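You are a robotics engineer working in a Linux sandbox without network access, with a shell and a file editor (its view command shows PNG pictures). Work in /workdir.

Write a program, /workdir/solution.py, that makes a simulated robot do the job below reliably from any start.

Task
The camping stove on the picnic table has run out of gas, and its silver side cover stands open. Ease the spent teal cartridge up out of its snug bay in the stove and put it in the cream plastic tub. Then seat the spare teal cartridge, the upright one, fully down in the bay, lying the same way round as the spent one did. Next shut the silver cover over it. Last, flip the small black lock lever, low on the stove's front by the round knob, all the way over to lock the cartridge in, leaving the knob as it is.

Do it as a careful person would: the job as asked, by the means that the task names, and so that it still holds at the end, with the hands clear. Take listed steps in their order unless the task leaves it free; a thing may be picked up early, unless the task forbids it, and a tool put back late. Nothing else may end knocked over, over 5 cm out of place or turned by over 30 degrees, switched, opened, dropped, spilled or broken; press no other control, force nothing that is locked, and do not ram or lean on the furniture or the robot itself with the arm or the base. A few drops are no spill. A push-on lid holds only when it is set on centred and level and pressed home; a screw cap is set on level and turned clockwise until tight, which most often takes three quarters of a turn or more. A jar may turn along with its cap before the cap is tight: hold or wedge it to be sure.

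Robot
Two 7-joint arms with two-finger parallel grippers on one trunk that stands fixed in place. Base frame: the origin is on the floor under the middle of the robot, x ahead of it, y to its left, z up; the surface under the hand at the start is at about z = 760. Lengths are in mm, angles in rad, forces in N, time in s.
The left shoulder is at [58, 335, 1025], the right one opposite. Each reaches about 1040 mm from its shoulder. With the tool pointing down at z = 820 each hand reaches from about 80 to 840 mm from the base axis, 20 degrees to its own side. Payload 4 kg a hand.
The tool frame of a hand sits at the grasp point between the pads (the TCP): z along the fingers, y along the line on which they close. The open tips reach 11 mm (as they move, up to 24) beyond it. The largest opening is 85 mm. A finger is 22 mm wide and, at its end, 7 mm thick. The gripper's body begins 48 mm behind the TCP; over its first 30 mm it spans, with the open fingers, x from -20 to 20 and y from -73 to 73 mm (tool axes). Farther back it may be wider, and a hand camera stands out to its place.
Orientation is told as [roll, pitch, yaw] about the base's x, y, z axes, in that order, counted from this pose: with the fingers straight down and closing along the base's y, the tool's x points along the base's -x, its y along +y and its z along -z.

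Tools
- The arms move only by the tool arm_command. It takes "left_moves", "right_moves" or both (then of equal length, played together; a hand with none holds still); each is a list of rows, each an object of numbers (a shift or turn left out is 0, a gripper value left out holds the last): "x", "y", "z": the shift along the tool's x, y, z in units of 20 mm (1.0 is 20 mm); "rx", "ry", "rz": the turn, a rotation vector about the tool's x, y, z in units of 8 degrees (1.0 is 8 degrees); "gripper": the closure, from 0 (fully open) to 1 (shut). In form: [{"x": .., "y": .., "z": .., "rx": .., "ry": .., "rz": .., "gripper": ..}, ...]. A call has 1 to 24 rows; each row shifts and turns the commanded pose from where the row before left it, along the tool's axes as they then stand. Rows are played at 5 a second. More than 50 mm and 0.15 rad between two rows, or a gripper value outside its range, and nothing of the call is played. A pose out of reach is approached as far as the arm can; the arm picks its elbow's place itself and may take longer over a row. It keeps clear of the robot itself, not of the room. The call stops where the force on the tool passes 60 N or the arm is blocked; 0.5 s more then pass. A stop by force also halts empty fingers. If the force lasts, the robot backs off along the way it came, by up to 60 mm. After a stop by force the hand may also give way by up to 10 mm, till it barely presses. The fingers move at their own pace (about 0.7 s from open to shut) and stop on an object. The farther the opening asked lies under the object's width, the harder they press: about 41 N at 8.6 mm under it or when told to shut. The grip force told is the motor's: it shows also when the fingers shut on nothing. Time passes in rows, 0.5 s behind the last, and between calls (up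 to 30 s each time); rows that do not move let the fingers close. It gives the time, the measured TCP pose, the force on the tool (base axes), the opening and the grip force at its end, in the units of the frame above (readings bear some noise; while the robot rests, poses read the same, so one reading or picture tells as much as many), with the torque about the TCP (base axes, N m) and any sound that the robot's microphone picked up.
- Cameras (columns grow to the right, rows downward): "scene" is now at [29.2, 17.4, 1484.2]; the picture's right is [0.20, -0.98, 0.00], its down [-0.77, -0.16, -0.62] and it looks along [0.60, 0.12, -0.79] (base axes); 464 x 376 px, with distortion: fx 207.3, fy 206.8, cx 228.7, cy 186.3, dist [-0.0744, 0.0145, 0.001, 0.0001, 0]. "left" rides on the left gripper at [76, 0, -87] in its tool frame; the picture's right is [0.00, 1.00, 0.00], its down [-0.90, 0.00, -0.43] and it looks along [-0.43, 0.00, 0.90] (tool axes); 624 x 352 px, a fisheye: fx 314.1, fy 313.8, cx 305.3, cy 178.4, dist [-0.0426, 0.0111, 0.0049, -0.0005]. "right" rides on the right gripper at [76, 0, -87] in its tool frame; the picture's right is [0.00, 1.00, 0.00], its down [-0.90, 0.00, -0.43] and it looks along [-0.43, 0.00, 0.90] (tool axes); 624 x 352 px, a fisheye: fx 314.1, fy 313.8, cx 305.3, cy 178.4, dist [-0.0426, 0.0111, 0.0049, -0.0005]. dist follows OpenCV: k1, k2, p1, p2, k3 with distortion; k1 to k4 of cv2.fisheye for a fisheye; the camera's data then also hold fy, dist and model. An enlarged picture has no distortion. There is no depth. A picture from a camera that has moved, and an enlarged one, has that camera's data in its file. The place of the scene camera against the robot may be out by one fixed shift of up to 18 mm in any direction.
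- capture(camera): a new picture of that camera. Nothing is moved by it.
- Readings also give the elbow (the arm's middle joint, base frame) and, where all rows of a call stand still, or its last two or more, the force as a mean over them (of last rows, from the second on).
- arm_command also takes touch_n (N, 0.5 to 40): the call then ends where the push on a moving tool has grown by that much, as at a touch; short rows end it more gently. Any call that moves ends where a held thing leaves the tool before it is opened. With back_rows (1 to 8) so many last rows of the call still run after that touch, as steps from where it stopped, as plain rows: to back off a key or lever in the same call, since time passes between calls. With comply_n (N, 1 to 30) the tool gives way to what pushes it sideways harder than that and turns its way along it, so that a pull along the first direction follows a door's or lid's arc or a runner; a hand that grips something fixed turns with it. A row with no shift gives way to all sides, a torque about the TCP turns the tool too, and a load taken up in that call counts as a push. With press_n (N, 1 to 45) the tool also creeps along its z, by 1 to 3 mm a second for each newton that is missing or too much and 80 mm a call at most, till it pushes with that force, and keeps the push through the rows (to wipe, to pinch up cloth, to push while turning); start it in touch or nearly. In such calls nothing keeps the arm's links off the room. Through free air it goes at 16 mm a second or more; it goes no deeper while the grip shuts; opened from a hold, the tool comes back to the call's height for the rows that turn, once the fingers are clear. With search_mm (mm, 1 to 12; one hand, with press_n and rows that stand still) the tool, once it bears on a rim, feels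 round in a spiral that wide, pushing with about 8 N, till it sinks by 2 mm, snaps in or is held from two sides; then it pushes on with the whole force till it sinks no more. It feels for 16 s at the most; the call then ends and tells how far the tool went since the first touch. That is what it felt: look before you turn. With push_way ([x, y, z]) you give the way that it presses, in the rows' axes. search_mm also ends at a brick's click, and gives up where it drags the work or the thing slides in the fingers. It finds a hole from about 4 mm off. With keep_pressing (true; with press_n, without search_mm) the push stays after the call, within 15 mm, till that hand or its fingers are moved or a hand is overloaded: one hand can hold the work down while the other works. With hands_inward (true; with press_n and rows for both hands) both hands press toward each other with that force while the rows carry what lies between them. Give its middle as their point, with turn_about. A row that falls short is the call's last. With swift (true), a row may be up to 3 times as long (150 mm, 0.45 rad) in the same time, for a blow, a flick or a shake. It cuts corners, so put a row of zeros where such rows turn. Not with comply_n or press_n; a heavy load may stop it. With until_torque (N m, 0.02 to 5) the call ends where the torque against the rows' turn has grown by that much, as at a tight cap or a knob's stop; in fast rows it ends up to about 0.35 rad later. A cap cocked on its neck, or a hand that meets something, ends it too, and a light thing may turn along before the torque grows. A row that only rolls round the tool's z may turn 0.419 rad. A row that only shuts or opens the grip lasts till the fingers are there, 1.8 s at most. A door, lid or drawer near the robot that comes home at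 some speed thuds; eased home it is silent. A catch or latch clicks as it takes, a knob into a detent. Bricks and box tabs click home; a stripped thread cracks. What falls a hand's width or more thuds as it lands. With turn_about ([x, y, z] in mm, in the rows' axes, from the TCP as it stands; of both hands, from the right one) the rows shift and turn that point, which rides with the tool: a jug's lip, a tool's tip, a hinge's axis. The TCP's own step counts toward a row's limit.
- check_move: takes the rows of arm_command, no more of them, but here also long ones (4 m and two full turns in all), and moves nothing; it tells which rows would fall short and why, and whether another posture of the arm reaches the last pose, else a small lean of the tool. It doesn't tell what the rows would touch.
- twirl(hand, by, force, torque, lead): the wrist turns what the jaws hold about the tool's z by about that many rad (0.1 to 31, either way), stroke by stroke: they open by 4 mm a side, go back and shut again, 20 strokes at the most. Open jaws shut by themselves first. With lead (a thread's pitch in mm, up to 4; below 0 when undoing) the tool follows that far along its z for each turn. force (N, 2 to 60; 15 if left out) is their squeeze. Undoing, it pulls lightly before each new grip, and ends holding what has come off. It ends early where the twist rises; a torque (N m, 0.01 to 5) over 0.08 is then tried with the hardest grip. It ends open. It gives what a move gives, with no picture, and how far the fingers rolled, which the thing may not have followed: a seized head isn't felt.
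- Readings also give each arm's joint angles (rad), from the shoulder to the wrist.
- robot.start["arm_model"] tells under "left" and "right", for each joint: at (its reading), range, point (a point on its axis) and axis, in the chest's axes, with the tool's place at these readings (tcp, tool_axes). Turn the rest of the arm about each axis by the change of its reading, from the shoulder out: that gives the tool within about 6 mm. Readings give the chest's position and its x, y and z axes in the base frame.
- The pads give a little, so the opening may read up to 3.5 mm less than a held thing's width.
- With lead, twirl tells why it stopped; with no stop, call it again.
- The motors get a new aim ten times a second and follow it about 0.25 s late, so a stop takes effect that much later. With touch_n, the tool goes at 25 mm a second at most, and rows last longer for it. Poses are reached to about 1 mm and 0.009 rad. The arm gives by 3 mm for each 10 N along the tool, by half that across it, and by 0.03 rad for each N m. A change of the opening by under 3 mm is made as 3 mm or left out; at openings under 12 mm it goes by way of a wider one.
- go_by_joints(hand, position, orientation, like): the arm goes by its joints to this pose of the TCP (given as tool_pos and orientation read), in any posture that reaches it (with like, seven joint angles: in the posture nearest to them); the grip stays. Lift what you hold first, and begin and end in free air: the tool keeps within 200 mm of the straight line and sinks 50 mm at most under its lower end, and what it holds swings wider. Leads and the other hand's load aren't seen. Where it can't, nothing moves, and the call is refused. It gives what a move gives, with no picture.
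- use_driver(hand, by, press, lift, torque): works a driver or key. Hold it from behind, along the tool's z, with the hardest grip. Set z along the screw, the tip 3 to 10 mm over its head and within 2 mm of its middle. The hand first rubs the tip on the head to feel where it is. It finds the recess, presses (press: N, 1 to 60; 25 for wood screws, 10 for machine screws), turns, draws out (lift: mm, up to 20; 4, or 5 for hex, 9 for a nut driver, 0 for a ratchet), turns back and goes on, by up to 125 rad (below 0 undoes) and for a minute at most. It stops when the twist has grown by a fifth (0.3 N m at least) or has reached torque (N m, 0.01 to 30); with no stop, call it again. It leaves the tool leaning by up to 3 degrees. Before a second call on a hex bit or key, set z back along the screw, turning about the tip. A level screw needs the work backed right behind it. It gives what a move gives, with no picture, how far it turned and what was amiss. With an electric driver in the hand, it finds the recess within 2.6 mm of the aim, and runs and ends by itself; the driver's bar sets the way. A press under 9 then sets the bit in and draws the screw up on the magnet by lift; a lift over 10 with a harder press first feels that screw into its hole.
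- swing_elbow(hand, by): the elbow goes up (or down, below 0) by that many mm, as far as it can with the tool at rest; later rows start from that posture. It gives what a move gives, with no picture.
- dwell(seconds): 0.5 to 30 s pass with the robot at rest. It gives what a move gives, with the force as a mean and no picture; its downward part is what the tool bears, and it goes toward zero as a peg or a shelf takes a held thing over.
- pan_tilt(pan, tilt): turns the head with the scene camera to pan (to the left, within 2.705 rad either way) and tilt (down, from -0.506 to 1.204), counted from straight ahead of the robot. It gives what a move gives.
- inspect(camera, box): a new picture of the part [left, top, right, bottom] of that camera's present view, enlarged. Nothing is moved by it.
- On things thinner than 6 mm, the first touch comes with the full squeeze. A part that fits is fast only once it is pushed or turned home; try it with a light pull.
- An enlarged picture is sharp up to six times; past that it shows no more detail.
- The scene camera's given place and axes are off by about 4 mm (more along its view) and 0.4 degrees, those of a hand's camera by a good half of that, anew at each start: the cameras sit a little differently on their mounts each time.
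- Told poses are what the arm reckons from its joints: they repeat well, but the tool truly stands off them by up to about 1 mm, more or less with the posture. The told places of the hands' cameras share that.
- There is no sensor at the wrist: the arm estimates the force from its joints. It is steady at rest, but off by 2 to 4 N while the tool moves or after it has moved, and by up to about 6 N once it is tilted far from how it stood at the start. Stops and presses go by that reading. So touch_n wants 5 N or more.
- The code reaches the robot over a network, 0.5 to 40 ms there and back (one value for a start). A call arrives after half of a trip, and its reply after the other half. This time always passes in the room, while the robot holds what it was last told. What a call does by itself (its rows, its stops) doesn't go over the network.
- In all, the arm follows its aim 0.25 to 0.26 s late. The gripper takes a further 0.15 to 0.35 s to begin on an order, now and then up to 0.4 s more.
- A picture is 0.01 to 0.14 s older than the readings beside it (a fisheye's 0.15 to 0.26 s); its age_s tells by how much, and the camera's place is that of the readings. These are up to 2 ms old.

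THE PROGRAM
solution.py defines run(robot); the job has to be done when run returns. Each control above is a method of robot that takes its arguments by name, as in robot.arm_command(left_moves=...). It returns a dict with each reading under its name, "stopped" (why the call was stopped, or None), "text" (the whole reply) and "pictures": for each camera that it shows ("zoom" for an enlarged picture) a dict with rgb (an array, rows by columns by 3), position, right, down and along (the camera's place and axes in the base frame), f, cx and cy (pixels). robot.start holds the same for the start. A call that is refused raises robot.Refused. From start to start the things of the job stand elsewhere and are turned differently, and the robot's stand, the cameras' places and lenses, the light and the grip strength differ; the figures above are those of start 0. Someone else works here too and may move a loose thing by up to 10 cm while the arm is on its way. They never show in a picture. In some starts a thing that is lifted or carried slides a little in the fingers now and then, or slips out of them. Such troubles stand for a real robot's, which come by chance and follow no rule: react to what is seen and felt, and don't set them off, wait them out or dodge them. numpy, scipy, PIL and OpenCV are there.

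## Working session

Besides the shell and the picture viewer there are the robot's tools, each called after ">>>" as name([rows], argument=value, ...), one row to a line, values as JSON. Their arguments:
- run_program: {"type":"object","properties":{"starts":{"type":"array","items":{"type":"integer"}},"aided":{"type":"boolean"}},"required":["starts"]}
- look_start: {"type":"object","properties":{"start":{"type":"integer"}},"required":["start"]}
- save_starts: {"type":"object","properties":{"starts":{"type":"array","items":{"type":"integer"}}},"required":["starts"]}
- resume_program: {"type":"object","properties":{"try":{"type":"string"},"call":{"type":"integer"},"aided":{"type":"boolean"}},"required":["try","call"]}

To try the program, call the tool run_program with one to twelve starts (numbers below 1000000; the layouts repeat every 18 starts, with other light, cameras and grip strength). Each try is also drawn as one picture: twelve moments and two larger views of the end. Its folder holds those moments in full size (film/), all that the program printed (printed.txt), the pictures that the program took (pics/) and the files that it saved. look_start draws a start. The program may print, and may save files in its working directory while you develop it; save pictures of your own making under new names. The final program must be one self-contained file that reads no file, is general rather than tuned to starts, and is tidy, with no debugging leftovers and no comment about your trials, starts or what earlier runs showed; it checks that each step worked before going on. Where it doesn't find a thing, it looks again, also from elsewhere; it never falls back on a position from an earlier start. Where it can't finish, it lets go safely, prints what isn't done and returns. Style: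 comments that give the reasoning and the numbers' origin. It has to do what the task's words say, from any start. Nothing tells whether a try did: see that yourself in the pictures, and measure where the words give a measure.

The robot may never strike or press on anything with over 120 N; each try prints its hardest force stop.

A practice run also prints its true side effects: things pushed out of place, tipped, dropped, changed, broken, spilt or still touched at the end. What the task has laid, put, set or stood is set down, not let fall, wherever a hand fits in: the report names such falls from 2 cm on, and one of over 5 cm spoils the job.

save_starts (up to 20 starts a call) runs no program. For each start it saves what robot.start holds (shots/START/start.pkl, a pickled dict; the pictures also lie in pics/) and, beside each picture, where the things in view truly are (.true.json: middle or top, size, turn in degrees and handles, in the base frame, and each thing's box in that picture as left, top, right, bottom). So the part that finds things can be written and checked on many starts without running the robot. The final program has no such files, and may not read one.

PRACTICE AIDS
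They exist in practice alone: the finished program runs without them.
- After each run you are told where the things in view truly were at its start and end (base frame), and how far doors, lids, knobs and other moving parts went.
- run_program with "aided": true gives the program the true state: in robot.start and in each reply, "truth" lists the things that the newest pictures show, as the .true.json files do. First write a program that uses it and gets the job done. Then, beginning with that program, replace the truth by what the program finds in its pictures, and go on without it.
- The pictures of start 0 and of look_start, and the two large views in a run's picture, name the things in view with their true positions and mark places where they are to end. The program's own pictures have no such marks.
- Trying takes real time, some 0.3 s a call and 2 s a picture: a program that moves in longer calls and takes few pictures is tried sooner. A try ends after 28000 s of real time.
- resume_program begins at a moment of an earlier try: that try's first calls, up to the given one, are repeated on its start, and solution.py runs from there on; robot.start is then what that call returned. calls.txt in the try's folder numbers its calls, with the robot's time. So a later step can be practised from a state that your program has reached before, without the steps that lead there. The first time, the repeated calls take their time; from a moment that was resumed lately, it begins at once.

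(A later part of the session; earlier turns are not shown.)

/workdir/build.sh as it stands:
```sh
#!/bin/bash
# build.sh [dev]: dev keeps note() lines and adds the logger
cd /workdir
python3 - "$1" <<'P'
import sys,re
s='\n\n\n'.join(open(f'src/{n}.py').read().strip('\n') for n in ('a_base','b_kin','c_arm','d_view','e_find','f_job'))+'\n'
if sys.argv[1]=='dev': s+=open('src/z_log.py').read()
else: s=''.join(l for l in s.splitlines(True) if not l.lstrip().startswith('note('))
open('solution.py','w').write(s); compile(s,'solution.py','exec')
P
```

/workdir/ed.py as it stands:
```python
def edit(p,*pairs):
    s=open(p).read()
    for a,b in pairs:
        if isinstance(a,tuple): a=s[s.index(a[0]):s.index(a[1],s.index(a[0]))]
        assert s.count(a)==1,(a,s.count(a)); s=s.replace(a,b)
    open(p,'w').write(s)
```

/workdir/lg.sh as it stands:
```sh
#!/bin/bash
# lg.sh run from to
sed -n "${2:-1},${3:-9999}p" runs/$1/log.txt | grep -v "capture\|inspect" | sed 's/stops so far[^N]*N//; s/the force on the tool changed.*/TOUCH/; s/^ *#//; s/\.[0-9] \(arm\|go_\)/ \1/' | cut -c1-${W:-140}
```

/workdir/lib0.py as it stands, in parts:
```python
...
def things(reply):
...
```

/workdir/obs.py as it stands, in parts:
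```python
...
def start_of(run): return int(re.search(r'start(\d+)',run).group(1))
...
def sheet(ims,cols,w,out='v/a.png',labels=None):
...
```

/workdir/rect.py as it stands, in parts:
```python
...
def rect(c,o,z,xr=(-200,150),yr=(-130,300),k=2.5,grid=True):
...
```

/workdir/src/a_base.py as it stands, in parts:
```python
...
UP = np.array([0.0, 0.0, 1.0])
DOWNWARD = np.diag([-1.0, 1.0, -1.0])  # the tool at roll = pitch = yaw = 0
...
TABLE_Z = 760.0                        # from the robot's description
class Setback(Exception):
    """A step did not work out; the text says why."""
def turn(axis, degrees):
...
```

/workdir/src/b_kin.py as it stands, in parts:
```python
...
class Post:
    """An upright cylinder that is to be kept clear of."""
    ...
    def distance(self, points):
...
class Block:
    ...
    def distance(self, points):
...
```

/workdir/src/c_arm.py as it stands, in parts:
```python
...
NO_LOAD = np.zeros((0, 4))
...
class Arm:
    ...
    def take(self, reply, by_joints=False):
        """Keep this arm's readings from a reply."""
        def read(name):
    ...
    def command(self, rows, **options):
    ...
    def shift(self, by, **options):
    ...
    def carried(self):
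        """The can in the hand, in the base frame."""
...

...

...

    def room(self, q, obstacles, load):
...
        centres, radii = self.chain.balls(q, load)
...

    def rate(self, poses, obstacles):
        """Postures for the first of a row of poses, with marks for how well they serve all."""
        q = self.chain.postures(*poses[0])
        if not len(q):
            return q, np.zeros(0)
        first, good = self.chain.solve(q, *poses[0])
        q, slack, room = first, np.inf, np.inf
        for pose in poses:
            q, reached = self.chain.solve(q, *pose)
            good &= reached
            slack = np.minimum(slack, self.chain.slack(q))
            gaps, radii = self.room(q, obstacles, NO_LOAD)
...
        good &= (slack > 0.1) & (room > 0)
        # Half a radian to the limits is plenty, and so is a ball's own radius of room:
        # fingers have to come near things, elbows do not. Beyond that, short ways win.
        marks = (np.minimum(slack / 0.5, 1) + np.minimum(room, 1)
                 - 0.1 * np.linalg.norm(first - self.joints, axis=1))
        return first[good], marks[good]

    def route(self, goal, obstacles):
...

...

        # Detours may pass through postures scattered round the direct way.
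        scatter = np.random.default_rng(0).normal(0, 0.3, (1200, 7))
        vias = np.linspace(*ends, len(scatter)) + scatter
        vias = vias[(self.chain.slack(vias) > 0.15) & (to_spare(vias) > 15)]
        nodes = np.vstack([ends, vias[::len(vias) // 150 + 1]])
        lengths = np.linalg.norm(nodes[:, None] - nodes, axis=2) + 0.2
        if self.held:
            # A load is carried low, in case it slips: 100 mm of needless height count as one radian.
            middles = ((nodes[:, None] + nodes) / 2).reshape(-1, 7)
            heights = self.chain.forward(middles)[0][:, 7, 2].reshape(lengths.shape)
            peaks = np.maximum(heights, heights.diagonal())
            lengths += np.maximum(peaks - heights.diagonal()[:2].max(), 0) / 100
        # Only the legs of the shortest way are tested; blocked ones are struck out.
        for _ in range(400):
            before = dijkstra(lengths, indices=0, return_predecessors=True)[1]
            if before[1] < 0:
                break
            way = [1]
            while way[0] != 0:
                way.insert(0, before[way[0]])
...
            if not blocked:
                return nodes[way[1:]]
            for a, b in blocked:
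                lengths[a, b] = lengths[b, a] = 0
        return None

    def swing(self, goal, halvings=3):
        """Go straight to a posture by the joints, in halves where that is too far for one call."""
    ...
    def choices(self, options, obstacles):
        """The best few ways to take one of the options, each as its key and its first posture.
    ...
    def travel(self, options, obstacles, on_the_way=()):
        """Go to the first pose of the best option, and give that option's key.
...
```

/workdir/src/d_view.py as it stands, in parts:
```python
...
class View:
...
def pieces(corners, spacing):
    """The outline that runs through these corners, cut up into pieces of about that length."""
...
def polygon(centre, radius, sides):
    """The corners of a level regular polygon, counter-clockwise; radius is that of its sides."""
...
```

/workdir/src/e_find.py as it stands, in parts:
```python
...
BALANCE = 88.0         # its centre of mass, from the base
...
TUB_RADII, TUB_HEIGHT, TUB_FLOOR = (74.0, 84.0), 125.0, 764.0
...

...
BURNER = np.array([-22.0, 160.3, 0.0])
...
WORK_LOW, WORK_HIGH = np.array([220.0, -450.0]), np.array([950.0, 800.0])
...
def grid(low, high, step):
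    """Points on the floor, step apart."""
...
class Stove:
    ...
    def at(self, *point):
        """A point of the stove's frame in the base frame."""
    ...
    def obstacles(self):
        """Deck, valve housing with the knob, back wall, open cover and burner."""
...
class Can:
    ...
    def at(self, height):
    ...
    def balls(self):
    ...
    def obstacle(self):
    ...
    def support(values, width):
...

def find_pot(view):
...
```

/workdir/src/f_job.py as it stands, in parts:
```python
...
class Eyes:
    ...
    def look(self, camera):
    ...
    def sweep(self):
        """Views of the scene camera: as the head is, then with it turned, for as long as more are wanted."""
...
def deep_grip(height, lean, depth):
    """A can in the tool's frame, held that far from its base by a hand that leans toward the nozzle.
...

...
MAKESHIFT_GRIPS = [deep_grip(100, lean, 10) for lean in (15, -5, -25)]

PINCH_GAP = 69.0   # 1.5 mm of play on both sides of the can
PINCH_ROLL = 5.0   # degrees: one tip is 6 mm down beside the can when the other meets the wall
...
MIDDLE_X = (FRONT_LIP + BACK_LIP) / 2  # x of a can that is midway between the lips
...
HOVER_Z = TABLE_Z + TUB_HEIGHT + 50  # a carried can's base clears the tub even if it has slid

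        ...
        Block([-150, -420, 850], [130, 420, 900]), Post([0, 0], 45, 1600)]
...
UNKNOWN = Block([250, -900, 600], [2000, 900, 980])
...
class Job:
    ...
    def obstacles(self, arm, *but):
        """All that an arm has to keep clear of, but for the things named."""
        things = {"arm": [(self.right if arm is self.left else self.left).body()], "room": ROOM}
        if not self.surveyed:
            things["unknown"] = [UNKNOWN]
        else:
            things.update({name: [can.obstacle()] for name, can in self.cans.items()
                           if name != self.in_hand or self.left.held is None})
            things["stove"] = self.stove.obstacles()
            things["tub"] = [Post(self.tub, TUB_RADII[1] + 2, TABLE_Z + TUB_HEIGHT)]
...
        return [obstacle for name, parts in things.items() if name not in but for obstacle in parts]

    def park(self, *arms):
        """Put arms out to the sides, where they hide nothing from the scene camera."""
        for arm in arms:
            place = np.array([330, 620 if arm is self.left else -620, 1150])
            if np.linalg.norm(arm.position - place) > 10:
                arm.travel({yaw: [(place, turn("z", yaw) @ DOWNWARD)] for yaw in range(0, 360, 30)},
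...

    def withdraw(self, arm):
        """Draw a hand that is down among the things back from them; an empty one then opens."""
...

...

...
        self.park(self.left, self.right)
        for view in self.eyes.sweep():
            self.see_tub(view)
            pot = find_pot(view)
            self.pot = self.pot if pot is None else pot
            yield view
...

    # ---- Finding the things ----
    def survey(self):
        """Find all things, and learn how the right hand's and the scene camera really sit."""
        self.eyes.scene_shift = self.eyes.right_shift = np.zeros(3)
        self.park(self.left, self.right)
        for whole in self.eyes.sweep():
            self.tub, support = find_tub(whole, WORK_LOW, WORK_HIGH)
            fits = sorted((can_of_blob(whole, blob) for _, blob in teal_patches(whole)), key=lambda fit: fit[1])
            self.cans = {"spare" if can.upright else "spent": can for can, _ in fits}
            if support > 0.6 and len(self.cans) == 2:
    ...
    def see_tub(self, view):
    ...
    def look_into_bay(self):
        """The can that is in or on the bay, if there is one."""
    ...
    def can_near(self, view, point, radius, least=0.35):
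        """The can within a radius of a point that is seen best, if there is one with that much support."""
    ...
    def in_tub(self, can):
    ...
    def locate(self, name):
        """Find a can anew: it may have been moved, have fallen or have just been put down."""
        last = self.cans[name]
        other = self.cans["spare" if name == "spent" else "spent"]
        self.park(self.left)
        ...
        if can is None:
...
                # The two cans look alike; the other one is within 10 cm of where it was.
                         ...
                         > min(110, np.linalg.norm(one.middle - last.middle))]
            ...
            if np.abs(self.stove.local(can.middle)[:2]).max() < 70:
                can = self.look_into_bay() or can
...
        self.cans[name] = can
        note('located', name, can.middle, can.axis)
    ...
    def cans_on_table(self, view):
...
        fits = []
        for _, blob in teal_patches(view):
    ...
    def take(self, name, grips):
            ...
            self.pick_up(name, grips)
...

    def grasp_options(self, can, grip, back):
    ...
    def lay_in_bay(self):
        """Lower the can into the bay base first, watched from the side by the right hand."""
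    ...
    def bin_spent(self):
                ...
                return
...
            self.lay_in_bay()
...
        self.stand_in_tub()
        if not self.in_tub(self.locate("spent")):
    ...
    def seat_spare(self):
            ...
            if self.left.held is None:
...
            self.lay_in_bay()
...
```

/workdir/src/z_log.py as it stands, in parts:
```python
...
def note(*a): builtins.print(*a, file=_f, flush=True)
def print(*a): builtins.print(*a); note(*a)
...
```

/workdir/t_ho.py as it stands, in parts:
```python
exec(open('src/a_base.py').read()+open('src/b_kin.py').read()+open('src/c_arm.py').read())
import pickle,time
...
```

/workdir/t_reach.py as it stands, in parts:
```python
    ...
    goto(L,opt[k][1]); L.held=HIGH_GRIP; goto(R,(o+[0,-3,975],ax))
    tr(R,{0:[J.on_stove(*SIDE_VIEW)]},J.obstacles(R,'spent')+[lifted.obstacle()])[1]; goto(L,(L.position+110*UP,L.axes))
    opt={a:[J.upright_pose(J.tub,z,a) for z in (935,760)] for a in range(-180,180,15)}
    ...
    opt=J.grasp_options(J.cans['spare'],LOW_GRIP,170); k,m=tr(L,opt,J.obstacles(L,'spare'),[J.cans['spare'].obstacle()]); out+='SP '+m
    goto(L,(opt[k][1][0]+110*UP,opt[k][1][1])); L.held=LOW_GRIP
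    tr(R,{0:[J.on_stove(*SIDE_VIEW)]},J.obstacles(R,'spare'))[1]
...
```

View /workdir/v/a.png

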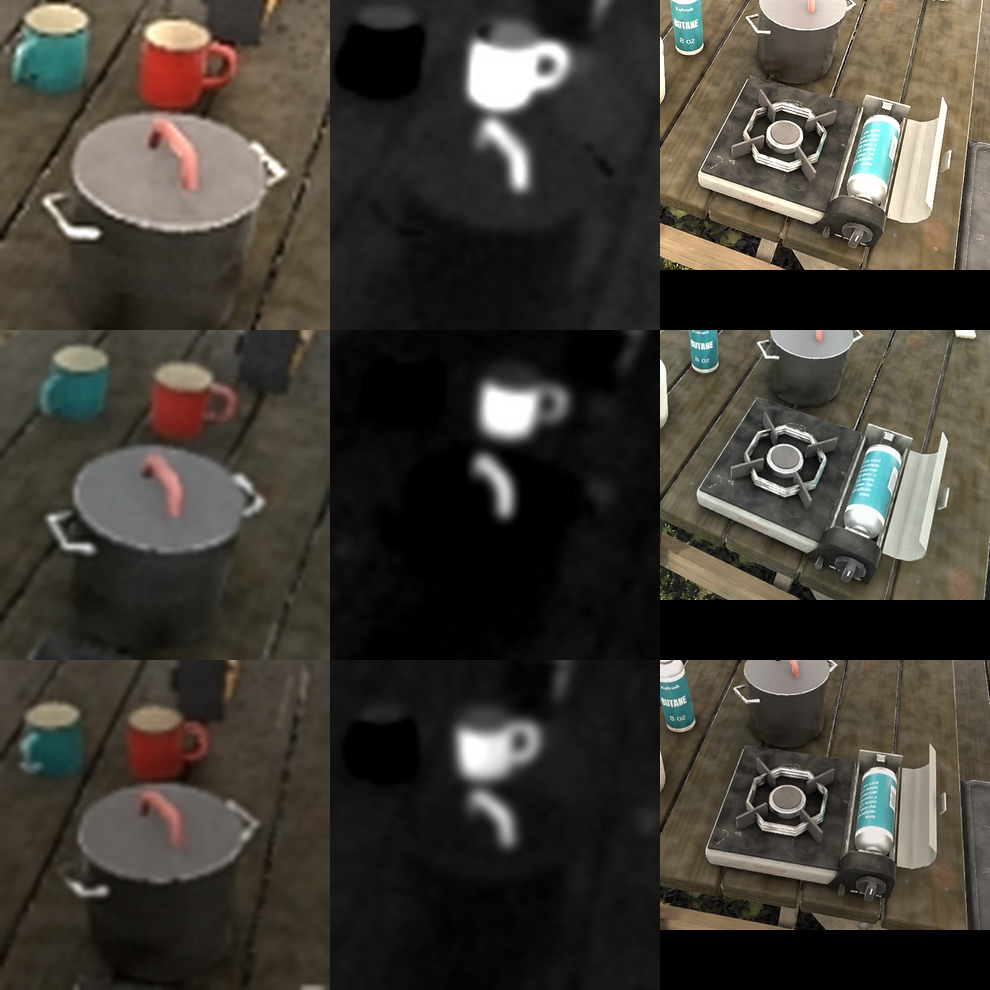

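```bash
cd /workdir
python3 - <<'E'
from ed import edit
s=open('src/e_find.py').read()
s=s[:s.index('def find_pot(view):')]+'''def find_pot(view):
    """Where the pot stands: a round grey lid with a red handle over its middle. None if there is none."""
    places = grid(WORK_LOW, WORK_HIGH, 5)
    places = places[view.at("red", places + (POT_TOP - 10) * UP) > 0.6]
    marks = view.support("light", pieces(polygon(POT_LID_Z * UP, POT_RADIUS, 24), 30) + places[:, None, None], 8)
    return places[marks.argmax()] if marks.max(initial=0) > 0.45 else None
'''
s=s.replace('POT_RADIUS, POT_LID_Z = 91.0, 912.0','POT_RADIUS, POT_LID_Z, POT_TOP = 91.0, 912.0, 952.0')
open('src/e_find.py','w').write(s)
edit('src/c_arm.py',
(('    def room(self, q, obstacles, load):','    def rate('),'''    def load(self):
        """Balls round the can in the hand. Held far from its balance point, it may swing down between the pads."""
        if self.held is None:
            return NO_LOAD
        swings = (0, 40, 80) if self.held.at(BALANCE) @ self.held.axis < -38 else (0,)
        return np.vstack([self.held.carried(np.zeros(3), turn("y", angle)).balls() for angle in swings])

    def lift(self, z):
        """Raise the load, gently at first, till all of it is over this height."""
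        load = self.load()
        rise = z - (self.position[2] + load[:, :3] @ self.axes[2] - load[:, 3]).min()
        self.shift(25 * UP, speed=50)
        self.shift(max(rise - 25, 25) * UP, speed=120)

    def room(self, q, obstacles, load):
        """How far (mm) the balls are from the obstacles (obstacles x postures x balls), and their radii."""
        centres, radii = self.chain.balls(q, load)
        return np.array([obstacle.distance(centres) for obstacle in obstacles]) - radii, radii

'''),
('room = np.minimum(room, (gaps / radii).min(1))','room = np.minimum(room, (gaps / radii).min((0, 2)))'),
(('        """Postures that lead to the goal with','        # Detours may pass'),'''        """Postures that lead to the goal 25 mm clear of each obstacle, or as clear as both ends are."""
        ends, load = np.array([self.joints, goal]), self.load()
        wanted = np.minimum(25, self.room(ends, obstacles, load)[0].min((1, 2), keepdims=True) - 3)

        def to_spare(q):
            return (self.room(q, obstacles, load)[0] - wanted).min((0, 2))

'''),
('(self.clearance(vias, obstacles) > wanted + 15)','(to_spare(vias) > 15)'),
('''            blocked = [(a, b) for a, b in zip(way, way[1:])
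                       if self.clearance(np.linspace(nodes[a], nodes[b], 30), obstacles).min() < wanted]''',
'''            blocked = [(a, b) for a, b in zip(way, way[1:]) if to_spare(np.linspace(nodes[a], nodes[b], 30)).min() < 0]'''))
edit('src/f_job.py',
('''            # The pot's handles stand out by 30 mm to the sides and 40 mm over the lid.
            things["pot"] = [] if self.pot is None else [Post(self.pot, POT_RADIUS + 31, POT_LID_Z + 40)]''',
'''            # The pot's handles stand out by 30 mm.
            things["pot"] = [] if self.pot is None else [Post(self.pot, POT_RADIUS + 31, POT_TOP)]'''),
(('# A can swivels between the pads','PINCH_GAP ='),'''# The high grip leaves room for the right hand at the balance point, and stands a can on
# the tub's floor with the hand over the rim; the can may swivel in it. In the low grip it
# cannot, since its shoulder rests on the palm; that is the one to lay a can in the bay.
HIGH_GRIP, LOW_GRIP = deep_grip(133, 45, 6), deep_grip(108, 35, 10)
# For a can that has fallen where neither fits. They are near its balance point, so it does not swivel.
SPARE_GRIPS = [deep_grip(100, lean, 10) for lean in (15, -5, -25)]

'''.replace('SPARE_GRIPS','MAKESHIFT_GRIPS')),
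('HOVER_Z = TABLE_Z','CARRY_Z = 880.0  # 25 mm over the burner and the valve housing\nHOVER_Z = TABLE_Z'),
('''                           self.obstacles(arm))

    def withdraw''','''                           self.obstacles(arm), [UNKNOWN])

    def withdraw'''),
('# Till the things are found, the arms stay over the tallest of them.','# Where things may be that have not been found, the arms stay over the tallest of them.'),
('''    # ---- Finding the things ----
''','''    def view_down_on(self, point):
        """A view of the left camera from 350 mm over the table; it looks 25 degrees aslant."""
        over = np.append(point[:2], TABLE_Z + 270)
        turns = {yaw: turn("z", yaw) @ DOWNWARD for yaw in range(0, 360, 30)}
        self.left.travel({yaw: [(over + 45 * axes[:, 0], axes)] for yaw, axes in turns.items()},
                         self.obstacles(self.left), [UNKNOWN])
        return self.eyes.look("left")

    def table_views(self):
        """Views of the table for as long as more are wanted: from the head, then from over the things."""
        self.park(self.left, self.right)
        for view in self.eyes.sweep():
            self.see_tub(view)
            pot = find_pot(view)
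            self.pot = self.pot if pot is None else pot
            yield view
        for place in (self.spare_place, self.tub, self.stove.at(BURNER)):
            yield self.view_down_on(place)

    # ---- Finding the things ----
'''),
('''            self.park(self.right)
            for view in self.eyes.sweep():''','''            for view in self.table_views():'''),
('''                can = self.look_into_bay() or can
''','''                can = self.look_into_bay() or can
            elif not (can.upright or self.in_tub(can)):
                # Only a near view tells whether a fallen can lies flat or leans on something.
                can = self.can_near(self.view_down_on(can.middle), can.middle, 120) or can
'''),
('''        """The cans in a view of the scene camera, those that are seen best first."""
        self.see_tub(view)
        pot = find_pot(view)
        self.pot = self.pot if pot is None else pot
''','''        """The cans in a view, those that are seen best first."""
'''),
('''        self.left.shift(25 * UP, speed=50)
        self.left.shift(85 * UP, speed=120)
''','''        self.left.lift(CARRY_Z)
'''),
('''            self.take("spent", (HIGH_GRIP, LOW_GRIP, STEEP_GRIP))
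''','''            self.take("spent", [HIGH_GRIP, LOW_GRIP, *MAKESHIFT_GRIPS])
        if self.left.held.axis[2] > -0.45:
            # Leaning less than 27 degrees, the hand would meet the tub's rim. The bay lets it grip anew.
            self.lay_in_bay()
            raise Setback("the spent cartridge needs a better grip")
'''),
('self.take("spare", (LOW_GRIP, HIGH_GRIP, STEEP_GRIP))','self.take("spare", [LOW_GRIP, *MAKESHIFT_GRIPS])'))
E
./build.sh dev; cat > t3.py <<'E'
exec(open('t_state.py').read())
import obs,glob
R=[]
for run in sorted(glob.glob('runs/025_start*')+glob.glob('runs/023_start*')):
    s=obs.start_of(run); O=[o for o in obs.load(run) if o['camera']=='scene' and o['kind']=='capture']
    true=rect.bay(s%18)+[268,221,0]
    R+=[(s,None if (p:=find_pot(View(o['pic']))) is None else int(np.linalg.norm(p-true))) for o in O[:3]]
print([r for r in R if r[1] is None or r[1]>35],len(R))
R=[]
for s in list(range(18))+list(range(24,104)):
    st=pickle.load(open(f'shots/{s}/start.pkl','rb')); true=rect.bay(s%18)+[268,221,0]
    p=find_pot(View(st['pictures']['scene'])); R.append((s,None if p is None else int(np.linalg.norm(p-true))))
print([r for r in R if r[1] is None or r[1]>38],len(R))
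E
python3 t3.py; sed -i 's/goto(L,(L.position+110\*UP,L.axes))/goto(L,(L.position+165*UP,L.axes))/; s/opt\[k\]\[1\]\[0\]+110\*UP/opt[k][1][0]+135*UP/' t_reach.py; python3 t_reach.py | cut -c1-100
```

```text
[(26, 37), (26, 37), (26, 37)] 60
[(4, 41), (53, 401), (58, 40), (63, 42), (76, 45), (88, 40), (90, 40), (92, None)] 98
 0  HO 15/0.6/2 TUB -60/0.8/2/z1090 SP -60/0.6/1 LAY 0/0.9/2/z1039 COV 1.0 0.9 LEV 0/0.9/1  3s
 1  HO 15/0.8/3 TUB -75/0.6/2/z1080 SP -60/0.9/1 LAY 0/1.0/2/z1009 COV 0.8 0.9 LEV 0/0.5/1  3s
 2  HO 15/0.9/3 TUB -75/0.5/3/z1073 SP -75/0.6/1 LAY 0/0.9/3/z1009 COV 0.8 0.9 LEV 0/0.5/1  3s
 3  HO 15/0.9/2 TUB -75/0.5/2/z1072 SP -75/0.7/1 LAY 0/0.7/2/z1031 COV 0.6 0.7 LEV 0/0.3/1  2s
 4  HO 15/0.8/2 TUB -60/0.7/3/z1074 SP -60/0.9/1 LAY 0/1.0/2/z1009 COV 0.9 1.0 LEV 0/0.7/1  2s
 5  HO 15/0.7/2 TUB -90/0.5/2/z1093 SP -60/0.9/1 LAY 0/0.8/3/z1076 COV 0.8 0.9 LEV 0/0.6/1  3s
 6  HO 15/0.7/2 TUB -90/0.5/2/z1117 SP -60/0.8/1 LAY 0/1.0/2/z1015 COV 0.8 0.9 LEV 0/0.6/1  3s
 7  HO 15/0.5/2 TUB -90/0.5/2/z1086 SP -60/0.7/1 LAY 0/0.9/3/z1044 COV 0.8 0.9 LEV 0/0.7/1  3s
 8  HO 15/0.2/3 TUB 105/0.5/2/z1076 SP -30/0.5/2 LAY 0/0.6/2/z1016 COV 0.8 0.9 LEV 0/0.9/1  3s
 9  HO 15/1.0/2 TUB -45/0.8/3/z1089 SP -30/0.6/1 LAY 0/0.7/2/z1010 COV 1.0 1.0 LEV 0/0.6/1  3s
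10  HO 15/0.4/2 TUB -60/0.7/2/z1075 SP -60/0.7/1 LAY 0/0.8/2/z1054 COV 0.7 0.9 LEV 0/0.8/1  2s
11  HO 15/0.6/2 TUB -60/0.8/2/z1072 SP -60/0.6/1 LAY 0/0.9/2/z1039 COV 1.0 0.9 LEV 0/0.9/1  2s
12  HO 15/0.4/2 TUB 90/0.6/2/z1090 SP -60/0.5/1 LAY 0/0.9/2/z1031 COV 0.9 0.9 LEV 0/0.9/1  2s
13  HO 15/0.8/2 TUB -90/0.7/2/z1100 SP -60/0.9/1 LAY 0/0.8/2/z1058 COV 0.9 1.0 LEV 0/0.6/1  2s
14  HO 15/0.3/3 TUB -45/0.8/2/z1072 SP -45/1.0/1 LAY 0/0.8/2/z1009 COV 0.9 0.9 LEV 0/0.9/1  3s
15  HO 15/0.6/2 TUB -90/0.5/2/z1097 SP -60/0.8/1 LAY 0/0.9/3/z1009 COV 0.8 0.9 LEV 0/0.7/1  3s
16  HO 15/0.5/2 TUB -75/0.6/2/z1072 SP -60/0.7/1 LAY 0/1.0/3/z1056 COV 1.0 0.9 LEV 0/0.8/1  3s
17  HO 15/0.6/3 TUB -60/0.8/2/z1092 SP -60/0.9/1 LAY 0/0.9/3/z1009 COV 0.8 0.9 LEV 0/0.7/1  3s
```

```bash
cd /workdir && python3 -c "
import obs,pickle
obs.sheet([pickle.load(open(f'shots/{s}/start.pkl','rb'))['pictures']['scene']['rgb'] for s in (53,92)],2,464)"
```

```text
(no output)
```

View /workdir/v/a.png

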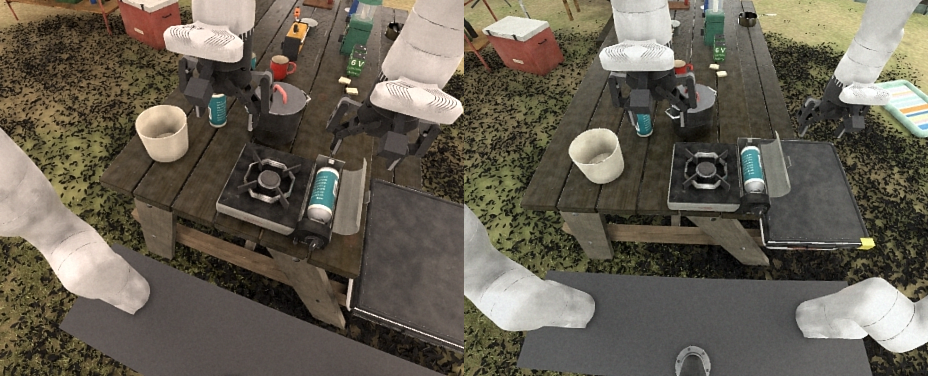

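```bash
cd /workdir && cat > src/z_drop.py <<'E'


# ---- development only: drop a can on purpose ----
_travel, _swing = Arm.travel, Arm.swing
_plan = {}
def _drop(arm):
    note('DROP at', arm.position)
    _plan['done'] = True
    arm.robot.arm_command(left_moves=[{'gripper': 0.1}])
    arm.command([{'gripper': 1.0}])
def travel(self, options, obstacles, on_the_way=()):
    if self.side == 'left' and self.held and not _plan.get('done'):
        if not _plan:
            g = np.random.default_rng(int(abs(self.robot.start['left_tool_pos'][0]) * 10))
            _plan.update(spare=g.random() < 0.6, share=g.uniform(0, 0.85))
        if _plan['spare'] == (len(options) == 1):
            q = self.choices(options, obstacles)[0][1]
            way = [self.joints, *self.route(q, [*obstacles, *on_the_way])]
            t = _plan['share'] * (len(way) - 1); k = int(t)
            for c in way[1:k + 1]: self.swing(c)
            self.swing(way[k] + (way[k + 1] - way[k]) * (t - k))
            _drop(self)
    return _travel(self, options, obstacles, on_the_way)
Arm.travel = travel
E
python3 - <<'E'
from ed import edit
edit('build.sh',("if sys.argv[1]=='dev': s+=open('src/z_log.py').read()","if sys.argv[1] in ('dev','drop'): s+=open('src/z_log.py').read()+(open('src/z_drop.py').read() if sys.argv[1]=='drop' else '')"))
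E
./build.sh drop
```

```text
(no output)
```

>>> run_program(starts=[12,11,28,29,31,33], aided=true)

```text
start 12: the program ran to its end; ended at 272 s after 150 calls; force stops 0; side effects: none; picture: runs/026_start12/film.png
truly, at the start (base frame, mm): butane cartridge middle [504.0, -5.0, 809.0], turned -90.0 degrees; mixing tub middle [499.0, 527.0, 823.0], turned -165.0 degrees; butane cartridge middle [720.0, 466.0, 851.0], turned -70.0 degrees; cartridge bay top [507.0, 0.0, 776.0], turned -90.0 degrees; cartridge cover middle [508.0, -89.0, 847.0], turned to 115.0 degrees (shut 0.0, open 115.0); cartridge lock lever middle [339.0, 39.0, 802.0], turned to 0.0 degrees (shut 0.0, open 50.0); stove knob middle [344.0, -7.0, 816.0], turned to 0.0 degrees (shut 0.0, open 160.0); cartridge clamp middle [622.0, 0.0, 816.0], slid to 0.0 (shut 0.0, open 43.0); butane stove middle [493.0, 120.0, 807.0], turned -90.0 degrees; pot lid middle [775.0, 221.0, 927.0], turned -135.0 degrees
truly, at the end (base frame, mm): butane cartridge middle [500.0, 528.0, 855.0], turned 33.0 degrees; mixing tub middle [499.0, 527.0, 823.0], turned -165.0 degrees; butane cartridge middle [485.0, 1.0, 809.0], turned 90.0 degrees; cartridge cover middle [508.0, 0.0, 846.0], turned to -0.0 degrees (shut 0.0, open 115.0)
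truly, parts that move: cartridge cover turns from 0 (shut) to 115 (open) degrees: 115 at the start, -0 to 115 on the way, -0 at the end; cartridge lock lever turns from 0 (shut) to 50 (open) degrees: 0 at the start, 0 to 50 on the way, 50 at the end; stove knob turns from 0 (shut) to 160 (open) degrees: 0 at the start, 0 to 0 on the way, 0 at the end; cartridge clamp slides from 0 (shut) to 43 (open) mm: 0 at the start, 0 to 43 on the way, 43 at the end
Setback: the cartridge slipped out of the left hand.
Done.

start 11: the program ran to its end; ended at 191 s after 140 calls; force stops 0; side effects: cartridge on the floor; cartridge was dropped, not set down; picture: runs/026_start11/film.png
truly, at the start (base frame, mm): butane cartridge middle [554.0, -48.0, 809.0], turned -90.0 degrees; mixing tub middle [585.0, 481.0, 823.0], turned -138.0 degrees; butane cartridge middle [770.0, 423.0, 851.0], turned -70.0 degrees; cartridge bay top [557.0, -43.0, 776.0], turned -90.0 degrees; cartridge cover middle [558.0, -132.0, 847.0], turned to 115.0 degrees (shut 0.0, open 115.0); cartridge lock lever middle [389.0, -4.0, 802.0], turned to 0.0 degrees (shut 0.0, open 50.0); stove knob middle [394.0, -50.0, 816.0], turned to 0.0 degrees (shut 0.0, open 160.0); butane stove middle [543.0, 77.0, 807.0], turned -90.0 degrees; pot lid middle [825.0, 178.0, 927.0], turned -135.0 degrees; cartridge clamp middle [672.0, -43.0, 816.0], slid to 0.0 (shut 0.0, open 43.0)
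truly, at the end (base frame, mm): butane cartridge middle [-672.0, -698.0, 33.0], turned -110.0 degrees; mixing tub middle [585.0, 481.0, 823.0], turned -138.0 degrees; butane cartridge middle [770.0, 423.0, 851.0], turned -70.0 degrees; cartridge bay top [557.0, -43.0, 776.0], turned -90.0 degrees; cartridge cover middle [558.0, -132.0, 847.0], turned to 115.0 degrees (shut 0.0, open 115.0); cartridge lock lever middle [389.0, -4.0, 802.0], turned to 0.1 degrees (shut 0.0, open 50.0)
truly, parts that move: cartridge cover turns from 0 (shut) to 115 (open) degrees: 115 at the start, 115 to 115 on the way, 115 at the end; cartridge lock lever turns from 0 (shut) to 50 (open) degrees: 0 at the start, 0 to 0.1 on the way, 0.1 at the end; stove knob turns from 0 (shut) to 160 (open) degrees: 0 at the start, 0 to 0 on the way, 0 at the end; cartridge clamp slides from 0 (shut) to 43 (open) mm: 0 at the start, 0 to 0.1 on the way, 0.1 at the end
Setback: the cartridge slipped out of the left hand.
Setback: the left arm finds no free way.
Setback: the left arm finds no free way.
Setback: the left arm finds no free way.
Setback: the left arm finds no free way.
Setback: the left arm finds no free way.
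Setback: the left arm finds no free way.
Not done: put the spent cartridge in the tub; seat the spare cartridge; shut the cover; flip the lock lever.

start 28: the program ran to its end; ended at 243 s after 137 calls; force stops 0; side effects: none; picture: runs/026_start28/film.png
truly, at the start (base frame, mm): butane cartridge middle [454.0, -20.0, 809.0], turned -90.0 degrees; mixing tub middle [428.0, 510.0, 823.0], turned -34.0 degrees; butane cartridge middle [670.0, 451.0, 851.0], turned -70.0 degrees; cartridge bay top [457.0, -15.0, 776.0], turned -90.0 degrees; cartridge cover middle [458.0, -104.0, 847.0], turned to 115.0 degrees (shut 0.0, open 115.0); cartridge lock lever middle [289.0, 24.0, 802.0], turned to 0.0 degrees (shut 0.0, open 50.0); cartridge clamp middle [572.0, -15.0, 816.0], slid to 0.0 (shut 0.0, open 43.0); stove knob middle [294.0, -22.0, 816.0], turned to 0.0 degrees (shut 0.0, open 160.0); butane stove middle [443.0, 105.0, 807.0], turned -90.0 degrees; pot lid middle [725.0, 206.0, 927.0], turned -135.0 degrees; camp pot middle [725.0, 206.0, 835.0], turned -45.0 degrees
truly, at the end (base frame, mm): butane cartridge middle [431.0, 513.0, 855.0], turned -30.0 degrees; mixing tub middle [428.0, 510.0, 823.0], turned -34.0 degrees; butane cartridge middle [435.0, -16.0, 809.0], turned 90.0 degrees; cartridge bay top [457.0, -15.0, 776.0], turned -90.0 degrees; cartridge cover middle [458.0, -14.0, 846.0], turned to -0.0 degrees (shut 0.0, open 115.0); cartridge lock lever middle [289.0, 24.0, 790.0], turned to 50.0 degrees (shut 0.0, open 50.0)
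truly, parts that move: cartridge cover turns from 0 (shut) to 115 (open) degrees: 115 at the start, -0 to 115 on the way, -0 at the end; cartridge lock lever turns from 0 (shut) to 50 (open) degrees: 0 at the start, 0 to 50 on the way, 50 at the end; cartridge clamp slides from 0 (shut) to 43 (open) mm: 0 at the start, 0 to 43 on the way, 43 at the end; stove knob turns from 0 (shut) to 160 (open) degrees: 0 at the start, 0 to 0 on the way, 0 at the end
Setback: the cartridge slipped out of the left hand.
Done.

start 29: the program ran to its end; ended at 249 s after 137 calls; force stops 0; side effects: none; picture: runs/026_start29/film.png
truly, at the start (base frame, mm): butane cartridge middle [554.0, -48.0, 809.0], turned -90.0 degrees; mixing tub middle [585.0, 481.0, 823.0], turned -138.0 degrees; butane cartridge middle [770.0, 423.0, 851.0], turned -70.0 degrees; cartridge bay top [557.0, -43.0, 776.0], turned -90.0 degrees; cartridge cover middle [558.0, -132.0, 847.0], turned to 115.0 degrees (shut 0.0, open 115.0); cartridge lock lever middle [389.0, -4.0, 802.0], turned to 0.0 degrees (shut 0.0, open 50.0); butane stove middle [543.0, 77.0, 807.0], turned -90.0 degrees; stove knob middle [394.0, -50.0, 816.0], turned to 0.0 degrees (shut 0.0, open 160.0); pot lid middle [825.0, 178.0, 927.0], turned -135.0 degrees
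truly, at the end (base frame, mm): butane cartridge middle [584.0, 481.0, 855.0], turned 6.0 degrees; mixing tub middle [585.0, 481.0, 823.0], turned -138.0 degrees; butane cartridge middle [535.0, -44.0, 809.0], turned 90.0 degrees; cartridge cover middle [558.0, -42.0, 846.0], turned to -0.0 degrees (shut 0.0, open 115.0)
truly, parts that move: cartridge cover turns from 0 (shut) to 115 (open) degrees: 115 at the start, -0 to 115 on the way, -0 at the end; cartridge lock lever turns from 0 (shut) to 50 (open) degrees: 0 at the start, 0 to 50 on the way, 50 at the end; stove knob turns from 0 (shut) to 160 (open) degrees: 0 at the start, 0 to 0 on the way, 0 at the end; cartridge clamp slides from 0 (shut) to 43 (open) mm: 0 at the start, 0 to 43 on the way, 43 at the end
Setback: the cartridge slipped out of the left hand.
Done.

start 31: the program ran to its end; ended at 254 s after 141 calls; force stops 0; side effects: none; picture: runs/026_start31/film.png
truly, at the start (base frame, mm): butane cartridge middle [541.0, -141.0, 809.0], turned -90.0 degrees; mixing tub middle [542.0, 252.0, 823.0], turned -179.0 degrees; butane cartridge middle [741.0, 370.0, 851.0], turned -26.0 degrees; cartridge bay top [544.0, -136.0, 776.0], turned -90.0 degrees; cartridge cover middle [545.0, -225.0, 847.0], turned to 115.0 degrees (shut 0.0, open 115.0); cartridge lock lever middle [376.0, -97.0, 802.0], turned to 0.0 degrees (shut 0.0, open 50.0); butane stove middle [530.0, -16.0, 807.0], turned -90.0 degrees; stove knob middle [381.0, -143.0, 816.0], turned to 0.0 degrees (shut 0.0, open 160.0); pot lid middle [812.0, 85.0, 927.0], turned -135.0 degrees
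truly, at the end (base frame, mm): butane cartridge middle [540.0, 251.0, 855.0], turned -27.0 degrees; mixing tub middle [542.0, 252.0, 823.0], turned -179.0 degrees; butane cartridge middle [522.0, -138.0, 809.0], turned 90.0 degrees; cartridge cover middle [545.0, -135.0, 846.0], turned to -0.0 degrees (shut 0.0, open 115.0)
truly, parts that move: cartridge cover turns from 0 (shut) to 115 (open) degrees: 115 at the start, -0 to 115 on the way, -0 at the end; cartridge lock lever turns from 0 (shut) to 50 (open) degrees: 0 at the start, 0 to 50 on the way, 50 at the end; stove knob turns from 0 (shut) to 160 (open) degrees: 0 at the start, 0 to 0 on the way, 0 at the end; cartridge clamp slides from 0 (shut) to 43 (open) mm: 0 at the start, 0 to 43 on the way, 43 at the end
Setback: the cartridge slipped out of the left hand.
Done.

start 33: the program ran to its end; ended at 241 s after 137 calls; force stops 0; side effects: none; picture: runs/026_start33/film.png
truly, at the start (base frame, mm): butane cartridge middle [504.0, -75.0, 809.0], turned -90.0 degrees; mixing tub middle [484.0, 381.0, 823.0], turned 32.0 degrees; butane cartridge middle [720.0, 396.0, 851.0], turned -70.0 degrees; cartridge bay top [507.0, -70.0, 776.0], turned -90.0 degrees; cartridge cover middle [508.0, -159.0, 847.0], turned to 115.0 degrees (shut 0.0, open 115.0); cartridge lock lever middle [339.0, -31.0, 802.0], turned to 0.0 degrees (shut 0.0, open 50.0); stove knob middle [344.0, -77.0, 816.0], turned to 0.0 degrees (shut 0.0, open 160.0); cartridge clamp middle [622.0, -70.0, 816.0], slid to 0.0 (shut 0.0, open 43.0); butane stove middle [493.0, 50.0, 807.0], turned -90.0 degrees
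truly, at the end (base frame, mm): butane cartridge middle [484.0, 384.0, 855.0], turned -27.0 degrees; mixing tub middle [484.0, 381.0, 823.0], turned 32.0 degrees; butane cartridge middle [486.0, -71.0, 809.0], turned 90.0 degrees; cartridge bay top [507.0, -70.0, 776.0], turned -90.0 degrees; cartridge cover middle [508.0, -69.0, 846.0], turned to -0.0 degrees (shut 0.0, open 115.0); cartridge lock lever middle [339.0, -31.0, 790.0], turned to 50.0 degrees (shut 0.0, open 50.0)
truly, parts that move: cartridge cover turns from 0 (shut) to 115 (open) degrees: 115 at the start, -0 to 115 on the way, -0 at the end; cartridge lock lever turns from 0 (shut) to 50 (open) degrees: 0 at the start, 0 to 50 on the way, 50 at the end; stove knob turns from 0 (shut) to 160 (open) degrees: 0 at the start, 0 to 0 on the way, 0 at the end; cartridge clamp slides from 0 (shut) to 43 (open) mm: 0 at the start, 0 to 43 on the way, 43 at the end
Setback: the cartridge slipped out of the left hand.
Done.
```

```bash
cd /workdir; for s in 12 28 29 31 33 11; do echo == $s; n=$(grep -n "^DROP" runs/026_start$s/log.txt | cut -d: -f1); sed -n "$n,\$p" runs/026_start$s/log.txt | grep -v "arm [lr]\|go_ \|capture\|inspect\|^stove\|^tub\|^bay" | sed 's/np.float64//g; s/array//g; s/  */ /g; s/^ # //' | head -$([ $s = 11 ] && echo 18 || echo 13) | cut -c1-170; done
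```

```text
== 12
DROP at [498.9 92.9 995.4]
TRUE car[481, 49, 854] y124 t103
Setback: the cartridge slipped out of the left hand.
table [(([484.9 , 513.18, 855. ]), ([0., 0., 1.]), 0.5), (([524.62, 73.79, 801. ]), ([ 0.17, 0.99, -0. ]), (0.71))]
near [(([481.97, 49.83, 856.16]), ([-0.06, -0.97, -0.21]), (0.99)), (([515.83, 648.76, 850.67]), ([0.08, 0.72, 0.69]), (0.54))]
located spare [481.97 49.83 856.16] [-0.06 -0.97 -0.21]
pick [482.02 50.58 856.8 ] [-0.06 -0.97 -0.21] 0.96
pick [481.79 50.68 856.25] [-0.06 -0.97 -0.22] 0.96
TRUE car[482, 49, 854] y125 t103 in l[-8, -1, 11]
TRUE car[483, 49, 880] y125 t103 in l[-8, 0, 11]
TRUE car[482, 49, 930] y125 t103 in l[-7, 0, 11]
TRUE car[482, 49, 929] y125 t103 in l[-7, 0, 12]
TRUE car[457, 91, 945] y134 t101 in l[-7, 0, 12]
== 28
DROP at [ 467.1 291. 1054.2]
TRUE car[491, 316, 854] y-43 t4
TRUE car[490, 322, 851] y-45 t0
Setback: the cartridge slipped out of the left hand.
near [(([490.3 , 319.83, 851. ]), ([0., 0., 1.]), (0.54))]
table [(([673.48, 450.52, 851. ]), ([0., 0., 1.]), (0.87)), (([492.79, 322.59, 851. ]), ([0., 0., 1.]), (0.83))]
located spent [492.79 322.59 851. ] [0. 0. 1.]
pick [488.11 321.09 851. ] [0. 0. 1.] 0.82
pick [487.85 321.62 851. ] [0. 0. 1.] 0.71
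TRUE car[490, 321, 851] y-45 t0 in l[-28, -1, 37]
TRUE car[489, 321, 876] y-45 t0 in l[-28, 0, 37]
TRUE car[489, 321, 986] y-45 t0 in l[-28, -1, 37]
TRUE car[463, 355, 1015] y-35 t8 in l[-27, 0, 37]
== 29
DROP at [714.3 354.6 998. ]
TRUE car[718, 372, 851] y-86 t0
TRUE car[718, 371, 851] y-86 t0
Setback: the cartridge slipped out of the left hand.
table [(([719.26, 374.69, 851. ]), ([0., 0., 1.]), (0.84)), (([567.4, 471.8, 855. ]), ([0., 0., 1.]), 0.5)]
located spare [719.26 374.69 851. ] [0. 0. 1.]
pick [715.15 371.99 851. ] [0. 0. 1.] 0.88
pick [715.17 371.43 851. ] [0. 0. 1.] 0.87
TRUE car[717, 373, 851] y-86 t0 in l[-13, 0, 22]
TRUE car[716, 373, 875] y-86 t0 in l[-14, 0, 22]
TRUE car[716, 373, 984] y-86 t0 in l[-13, 0, 22]
TRUE car[717, 373, 984] y-86 t0 in l[-13, 0, 23]
TRUE car[557, 171, 1022] y-108 t11 in l[-14, 0, 23]
== 31
DROP at [690. 385.1 984.7]
TRUE car[644, 526, 802] y5 t84
TRUE car[646, 521, 793] y22 t90
Setback: the cartridge slipped out of the left hand.
table [(([638.79, 510.68, 801. ]), ([-0.38, 0.93, 0. ]), (0.9)), (([519.69, 243.9 , 855. ]), ([0., 0., 1.]), 0.5)]
near [(([644.28, 519.59, 798.41]), ([-0.38, 0.93, -0.02]), (0.92))]
located spare [644.28 519.59 798.41] [-0.38 0.93 -0.02]
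pick [643.32 528.05 796.85] [-0.38 0.92 0.02] 0.84
pick [645. 525.33 795.28] [-0.38 0.92 0. ] 0.75
TRUE car[647, 521, 793] y22 t90 in l[-17, 0, 24]
TRUE car[647, 521, 819] y23 t90 in l[-17, 0, 23]
TRUE car[647, 522, 916] y22 t90 in l[-17, 0, 24]
TRUE car[647, 522, 916] y23 t90 in l[-17, 0, 23]
== 33
DROP at [ 472.1 125.4 1007.3]
TRUE car[533, 91, 869] y90 t80
TRUE car[534, 91, 868] y90 t80
Setback: the cartridge slipped out of the left hand.
table [(([623.26, 97.44, 801. ]), ([ 1. , 0.01, -0. ]), (0.73)), (([472.7 , 373.02, 855. ]), ([0., 0., 1.]), 0.5)]
near [(([535.43, 91.64, 863.37]), ([-0.98, -0.02, 0.17]), (0.99)), (([481.95, 410. , 867.38]), ([-0.2 , 0.77, 0.61]), (0.46))]
located spare [535.43 91.64 863.37] [-0.98 -0.02 0.17]
pick [533.69 90.08 867.82] [-0.98 -0.03 0.19] 0.89
pick [535.31 90.64 866.21] [-0.98 -0.03 0.19] 0.86
TRUE car[535, 90, 868] y90 t80 in l[-15, -1, 17]
TRUE car[534, 90, 893] y90 t80 in l[-14, 0, 17]
TRUE car[534, 90, 933] y90 t80 in l[-14, 0, 16]
TRUE car[534, 90, 932] y90 t80 in l[-14, 0, 17]
== 11
DROP at [ 587.9 324.2 1063.9]
TRUE car[554, 289, 830] y1 t65
TRUE car[-264, 435, 33] y70 t90
Setback: the cartridge slipped out of the left hand.
TRUE car[-401, 54, 33] y70 t90
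TRUE car[-569, -411, 33] y70 t90
TRUE car[-665, -680, 33] y-110 t90
TRUE car[-672, -698, 33] y-110 t90
near []
table [(([770.75, 421.99, 851. ]), ([0., 0., 1.]), (0.85))]
table [(([774.05, 424.26, 851. ]), ([0., 0., 1.]), (0.84))]
table [(([763.39, 417.7 , 851. ]), ([0., 0., 1.]), (0.86))]
table [(([770.9 , 421.55, 851. ]), ([0., 0., 1.]), (0.86))]
Setback: the left arm finds no free way.
near []
table [(([771.18, 421.77, 851. ]), ([0., 0., 1.]), (0.86))]
table [(([774.94, 424.87, 851. ]), ([0., 0., 1.]), (0.84))]
table [(([763.59, 417.74, 851. ]), ([0., 0., 1.]), (0.86))]
```

```bash
cd /workdir && for r in runs/025_start* runs/026_start*; do echo -n "${r#runs/0} "; grep "^press\|thud" $r/log.txt | sed 's/.*heard: thud.*/THUD/; s/\[.*//; s/press //; s/True/T/; s/False/F/' | tr '\n' '|'; grep "^laid" $r/log.txt | awk '{printf " x%.1f z%.0f", $(NF-4), $(NF-3)}' | head -c 0; grep "^laid" $r/log.txt | sed 's/^laid \[[^]]*\] //; s/\[.*//' | awk '{printf " x%.1f z%.0f", $1, $2}'; grep "^pinch" $r/log.txt | sed 's/pinch//' | awk '{printf " P%s", $1}';  echo; done
```

```text
25_start11 15 -1.5 T |THUD|15 -1.0 T |15 1.0 T | x-1.7 z823 P0
25_start12  P0
25_start13 15 -1.4 T |THUD|15 -1.4 T |15 1.2 T | x-1.7 z824 P0
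25_start14 15 -1.6 T |THUD|15 -1.8 T |15 0.7 T | x-2.1 z824 P0
25_start15 15 -1.0 T |THUD|15 -0.8 T |15 1.6 T | x-2.2 z827 P0
25_start16 15 -0.9 T |THUD|15 -1.2 T |15 0.8 T | x-3.4 z822 P0
25_start17 15 -0.6 T |THUD|15 -1.1 T |15 1.3 T | x-2.0 z824 P0
25_start26 15 -1.6 T |THUD|15 -1.0 T |15 1.7 T | x-2.0 z823 P0
25_start27 15 -0.4 T |15 -0.2 T |15 1.3 T | x-2.2 z827 P0
25_start3 15 -1.2 T |THUD|15 -1.1 T |15 0.6 T | x-1.9 z824 P0
25_start8 15 -0.7 T |THUD|15 -0.2 T |15 1.7 T | x-2.0 z824 P0
25_start9 15 -1.0 T |THUD|15 -1.4 T |15 1.3 T | x-1.5 z825 P0
26_start11 THUD|THUD| P0
26_start12 THUD|15 -1.2 T |THUD|15 -1.2 T |15 1.0 T | x-2.9 z825 P0
26_start28 THUD|15 -1.4 T |THUD|15 -0.8 T |15 1.4 T | x-1.8 z821 P0
26_start29 THUD|15 -1.4 T |THUD|15 -1.3 T |15 1.1 T | x-2.0 z824 P0
26_start31 THUD|15 -1.5 T |THUD|15 -1.1 T |15 1.3 T | x-1.5 z822 P0
26_start33 THUD|15 -1.7 T |15 -1.0 T |15 0.7 T | x-2.8 z826 P0
```

```bash
cd /workdir && n=$(grep -n "thud" runs/025_start11/log.txt | cut -d: -f1); ./lg.sh 025_start11 $((n-3)) $n; cat > solution.py <<'E'
def run(robot):
    def angle():
        t = [x for x in robot.capture(camera='scene')['truth'] if 'cover' in x['name']]
        return t and {k: v for k, v in t[0].items() if k in ('centre', 'angle', 'turned_to', 'joint', 'position', 'q', 'at')} or None, t
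    a, t = angle(); print(t[0] if t else None)
    for k in range(12):
        r = robot.arm_command(right_moves=[dict(z=0.05)] * 2)
        print(r['right_tool_pos'][2], r['right_wrist_force'][2], 'thud' in r['text'], angle()[0])
E
```

```text
95 157 arm r 540.4 -188.4 887.1 o 0 0 180 F -0.3 0.0 -1.3 gap 0.0 33
96 162 arm r 542.6 -31.6 898.4 o 0 0 180 F 2.0 -1.1 0.0 gap 0.0 33
97 163 arm r 543.0 -21.7 895.2 o 0 0 180 F 1.8 -1.3 -1.5 gap 0.0 33
98 167 arm r 543.6 -21.4 874.9 o 0 0 180 F -0.9 0.7 2.0 gap 0.0 33 heard: thud  TOUCH
```

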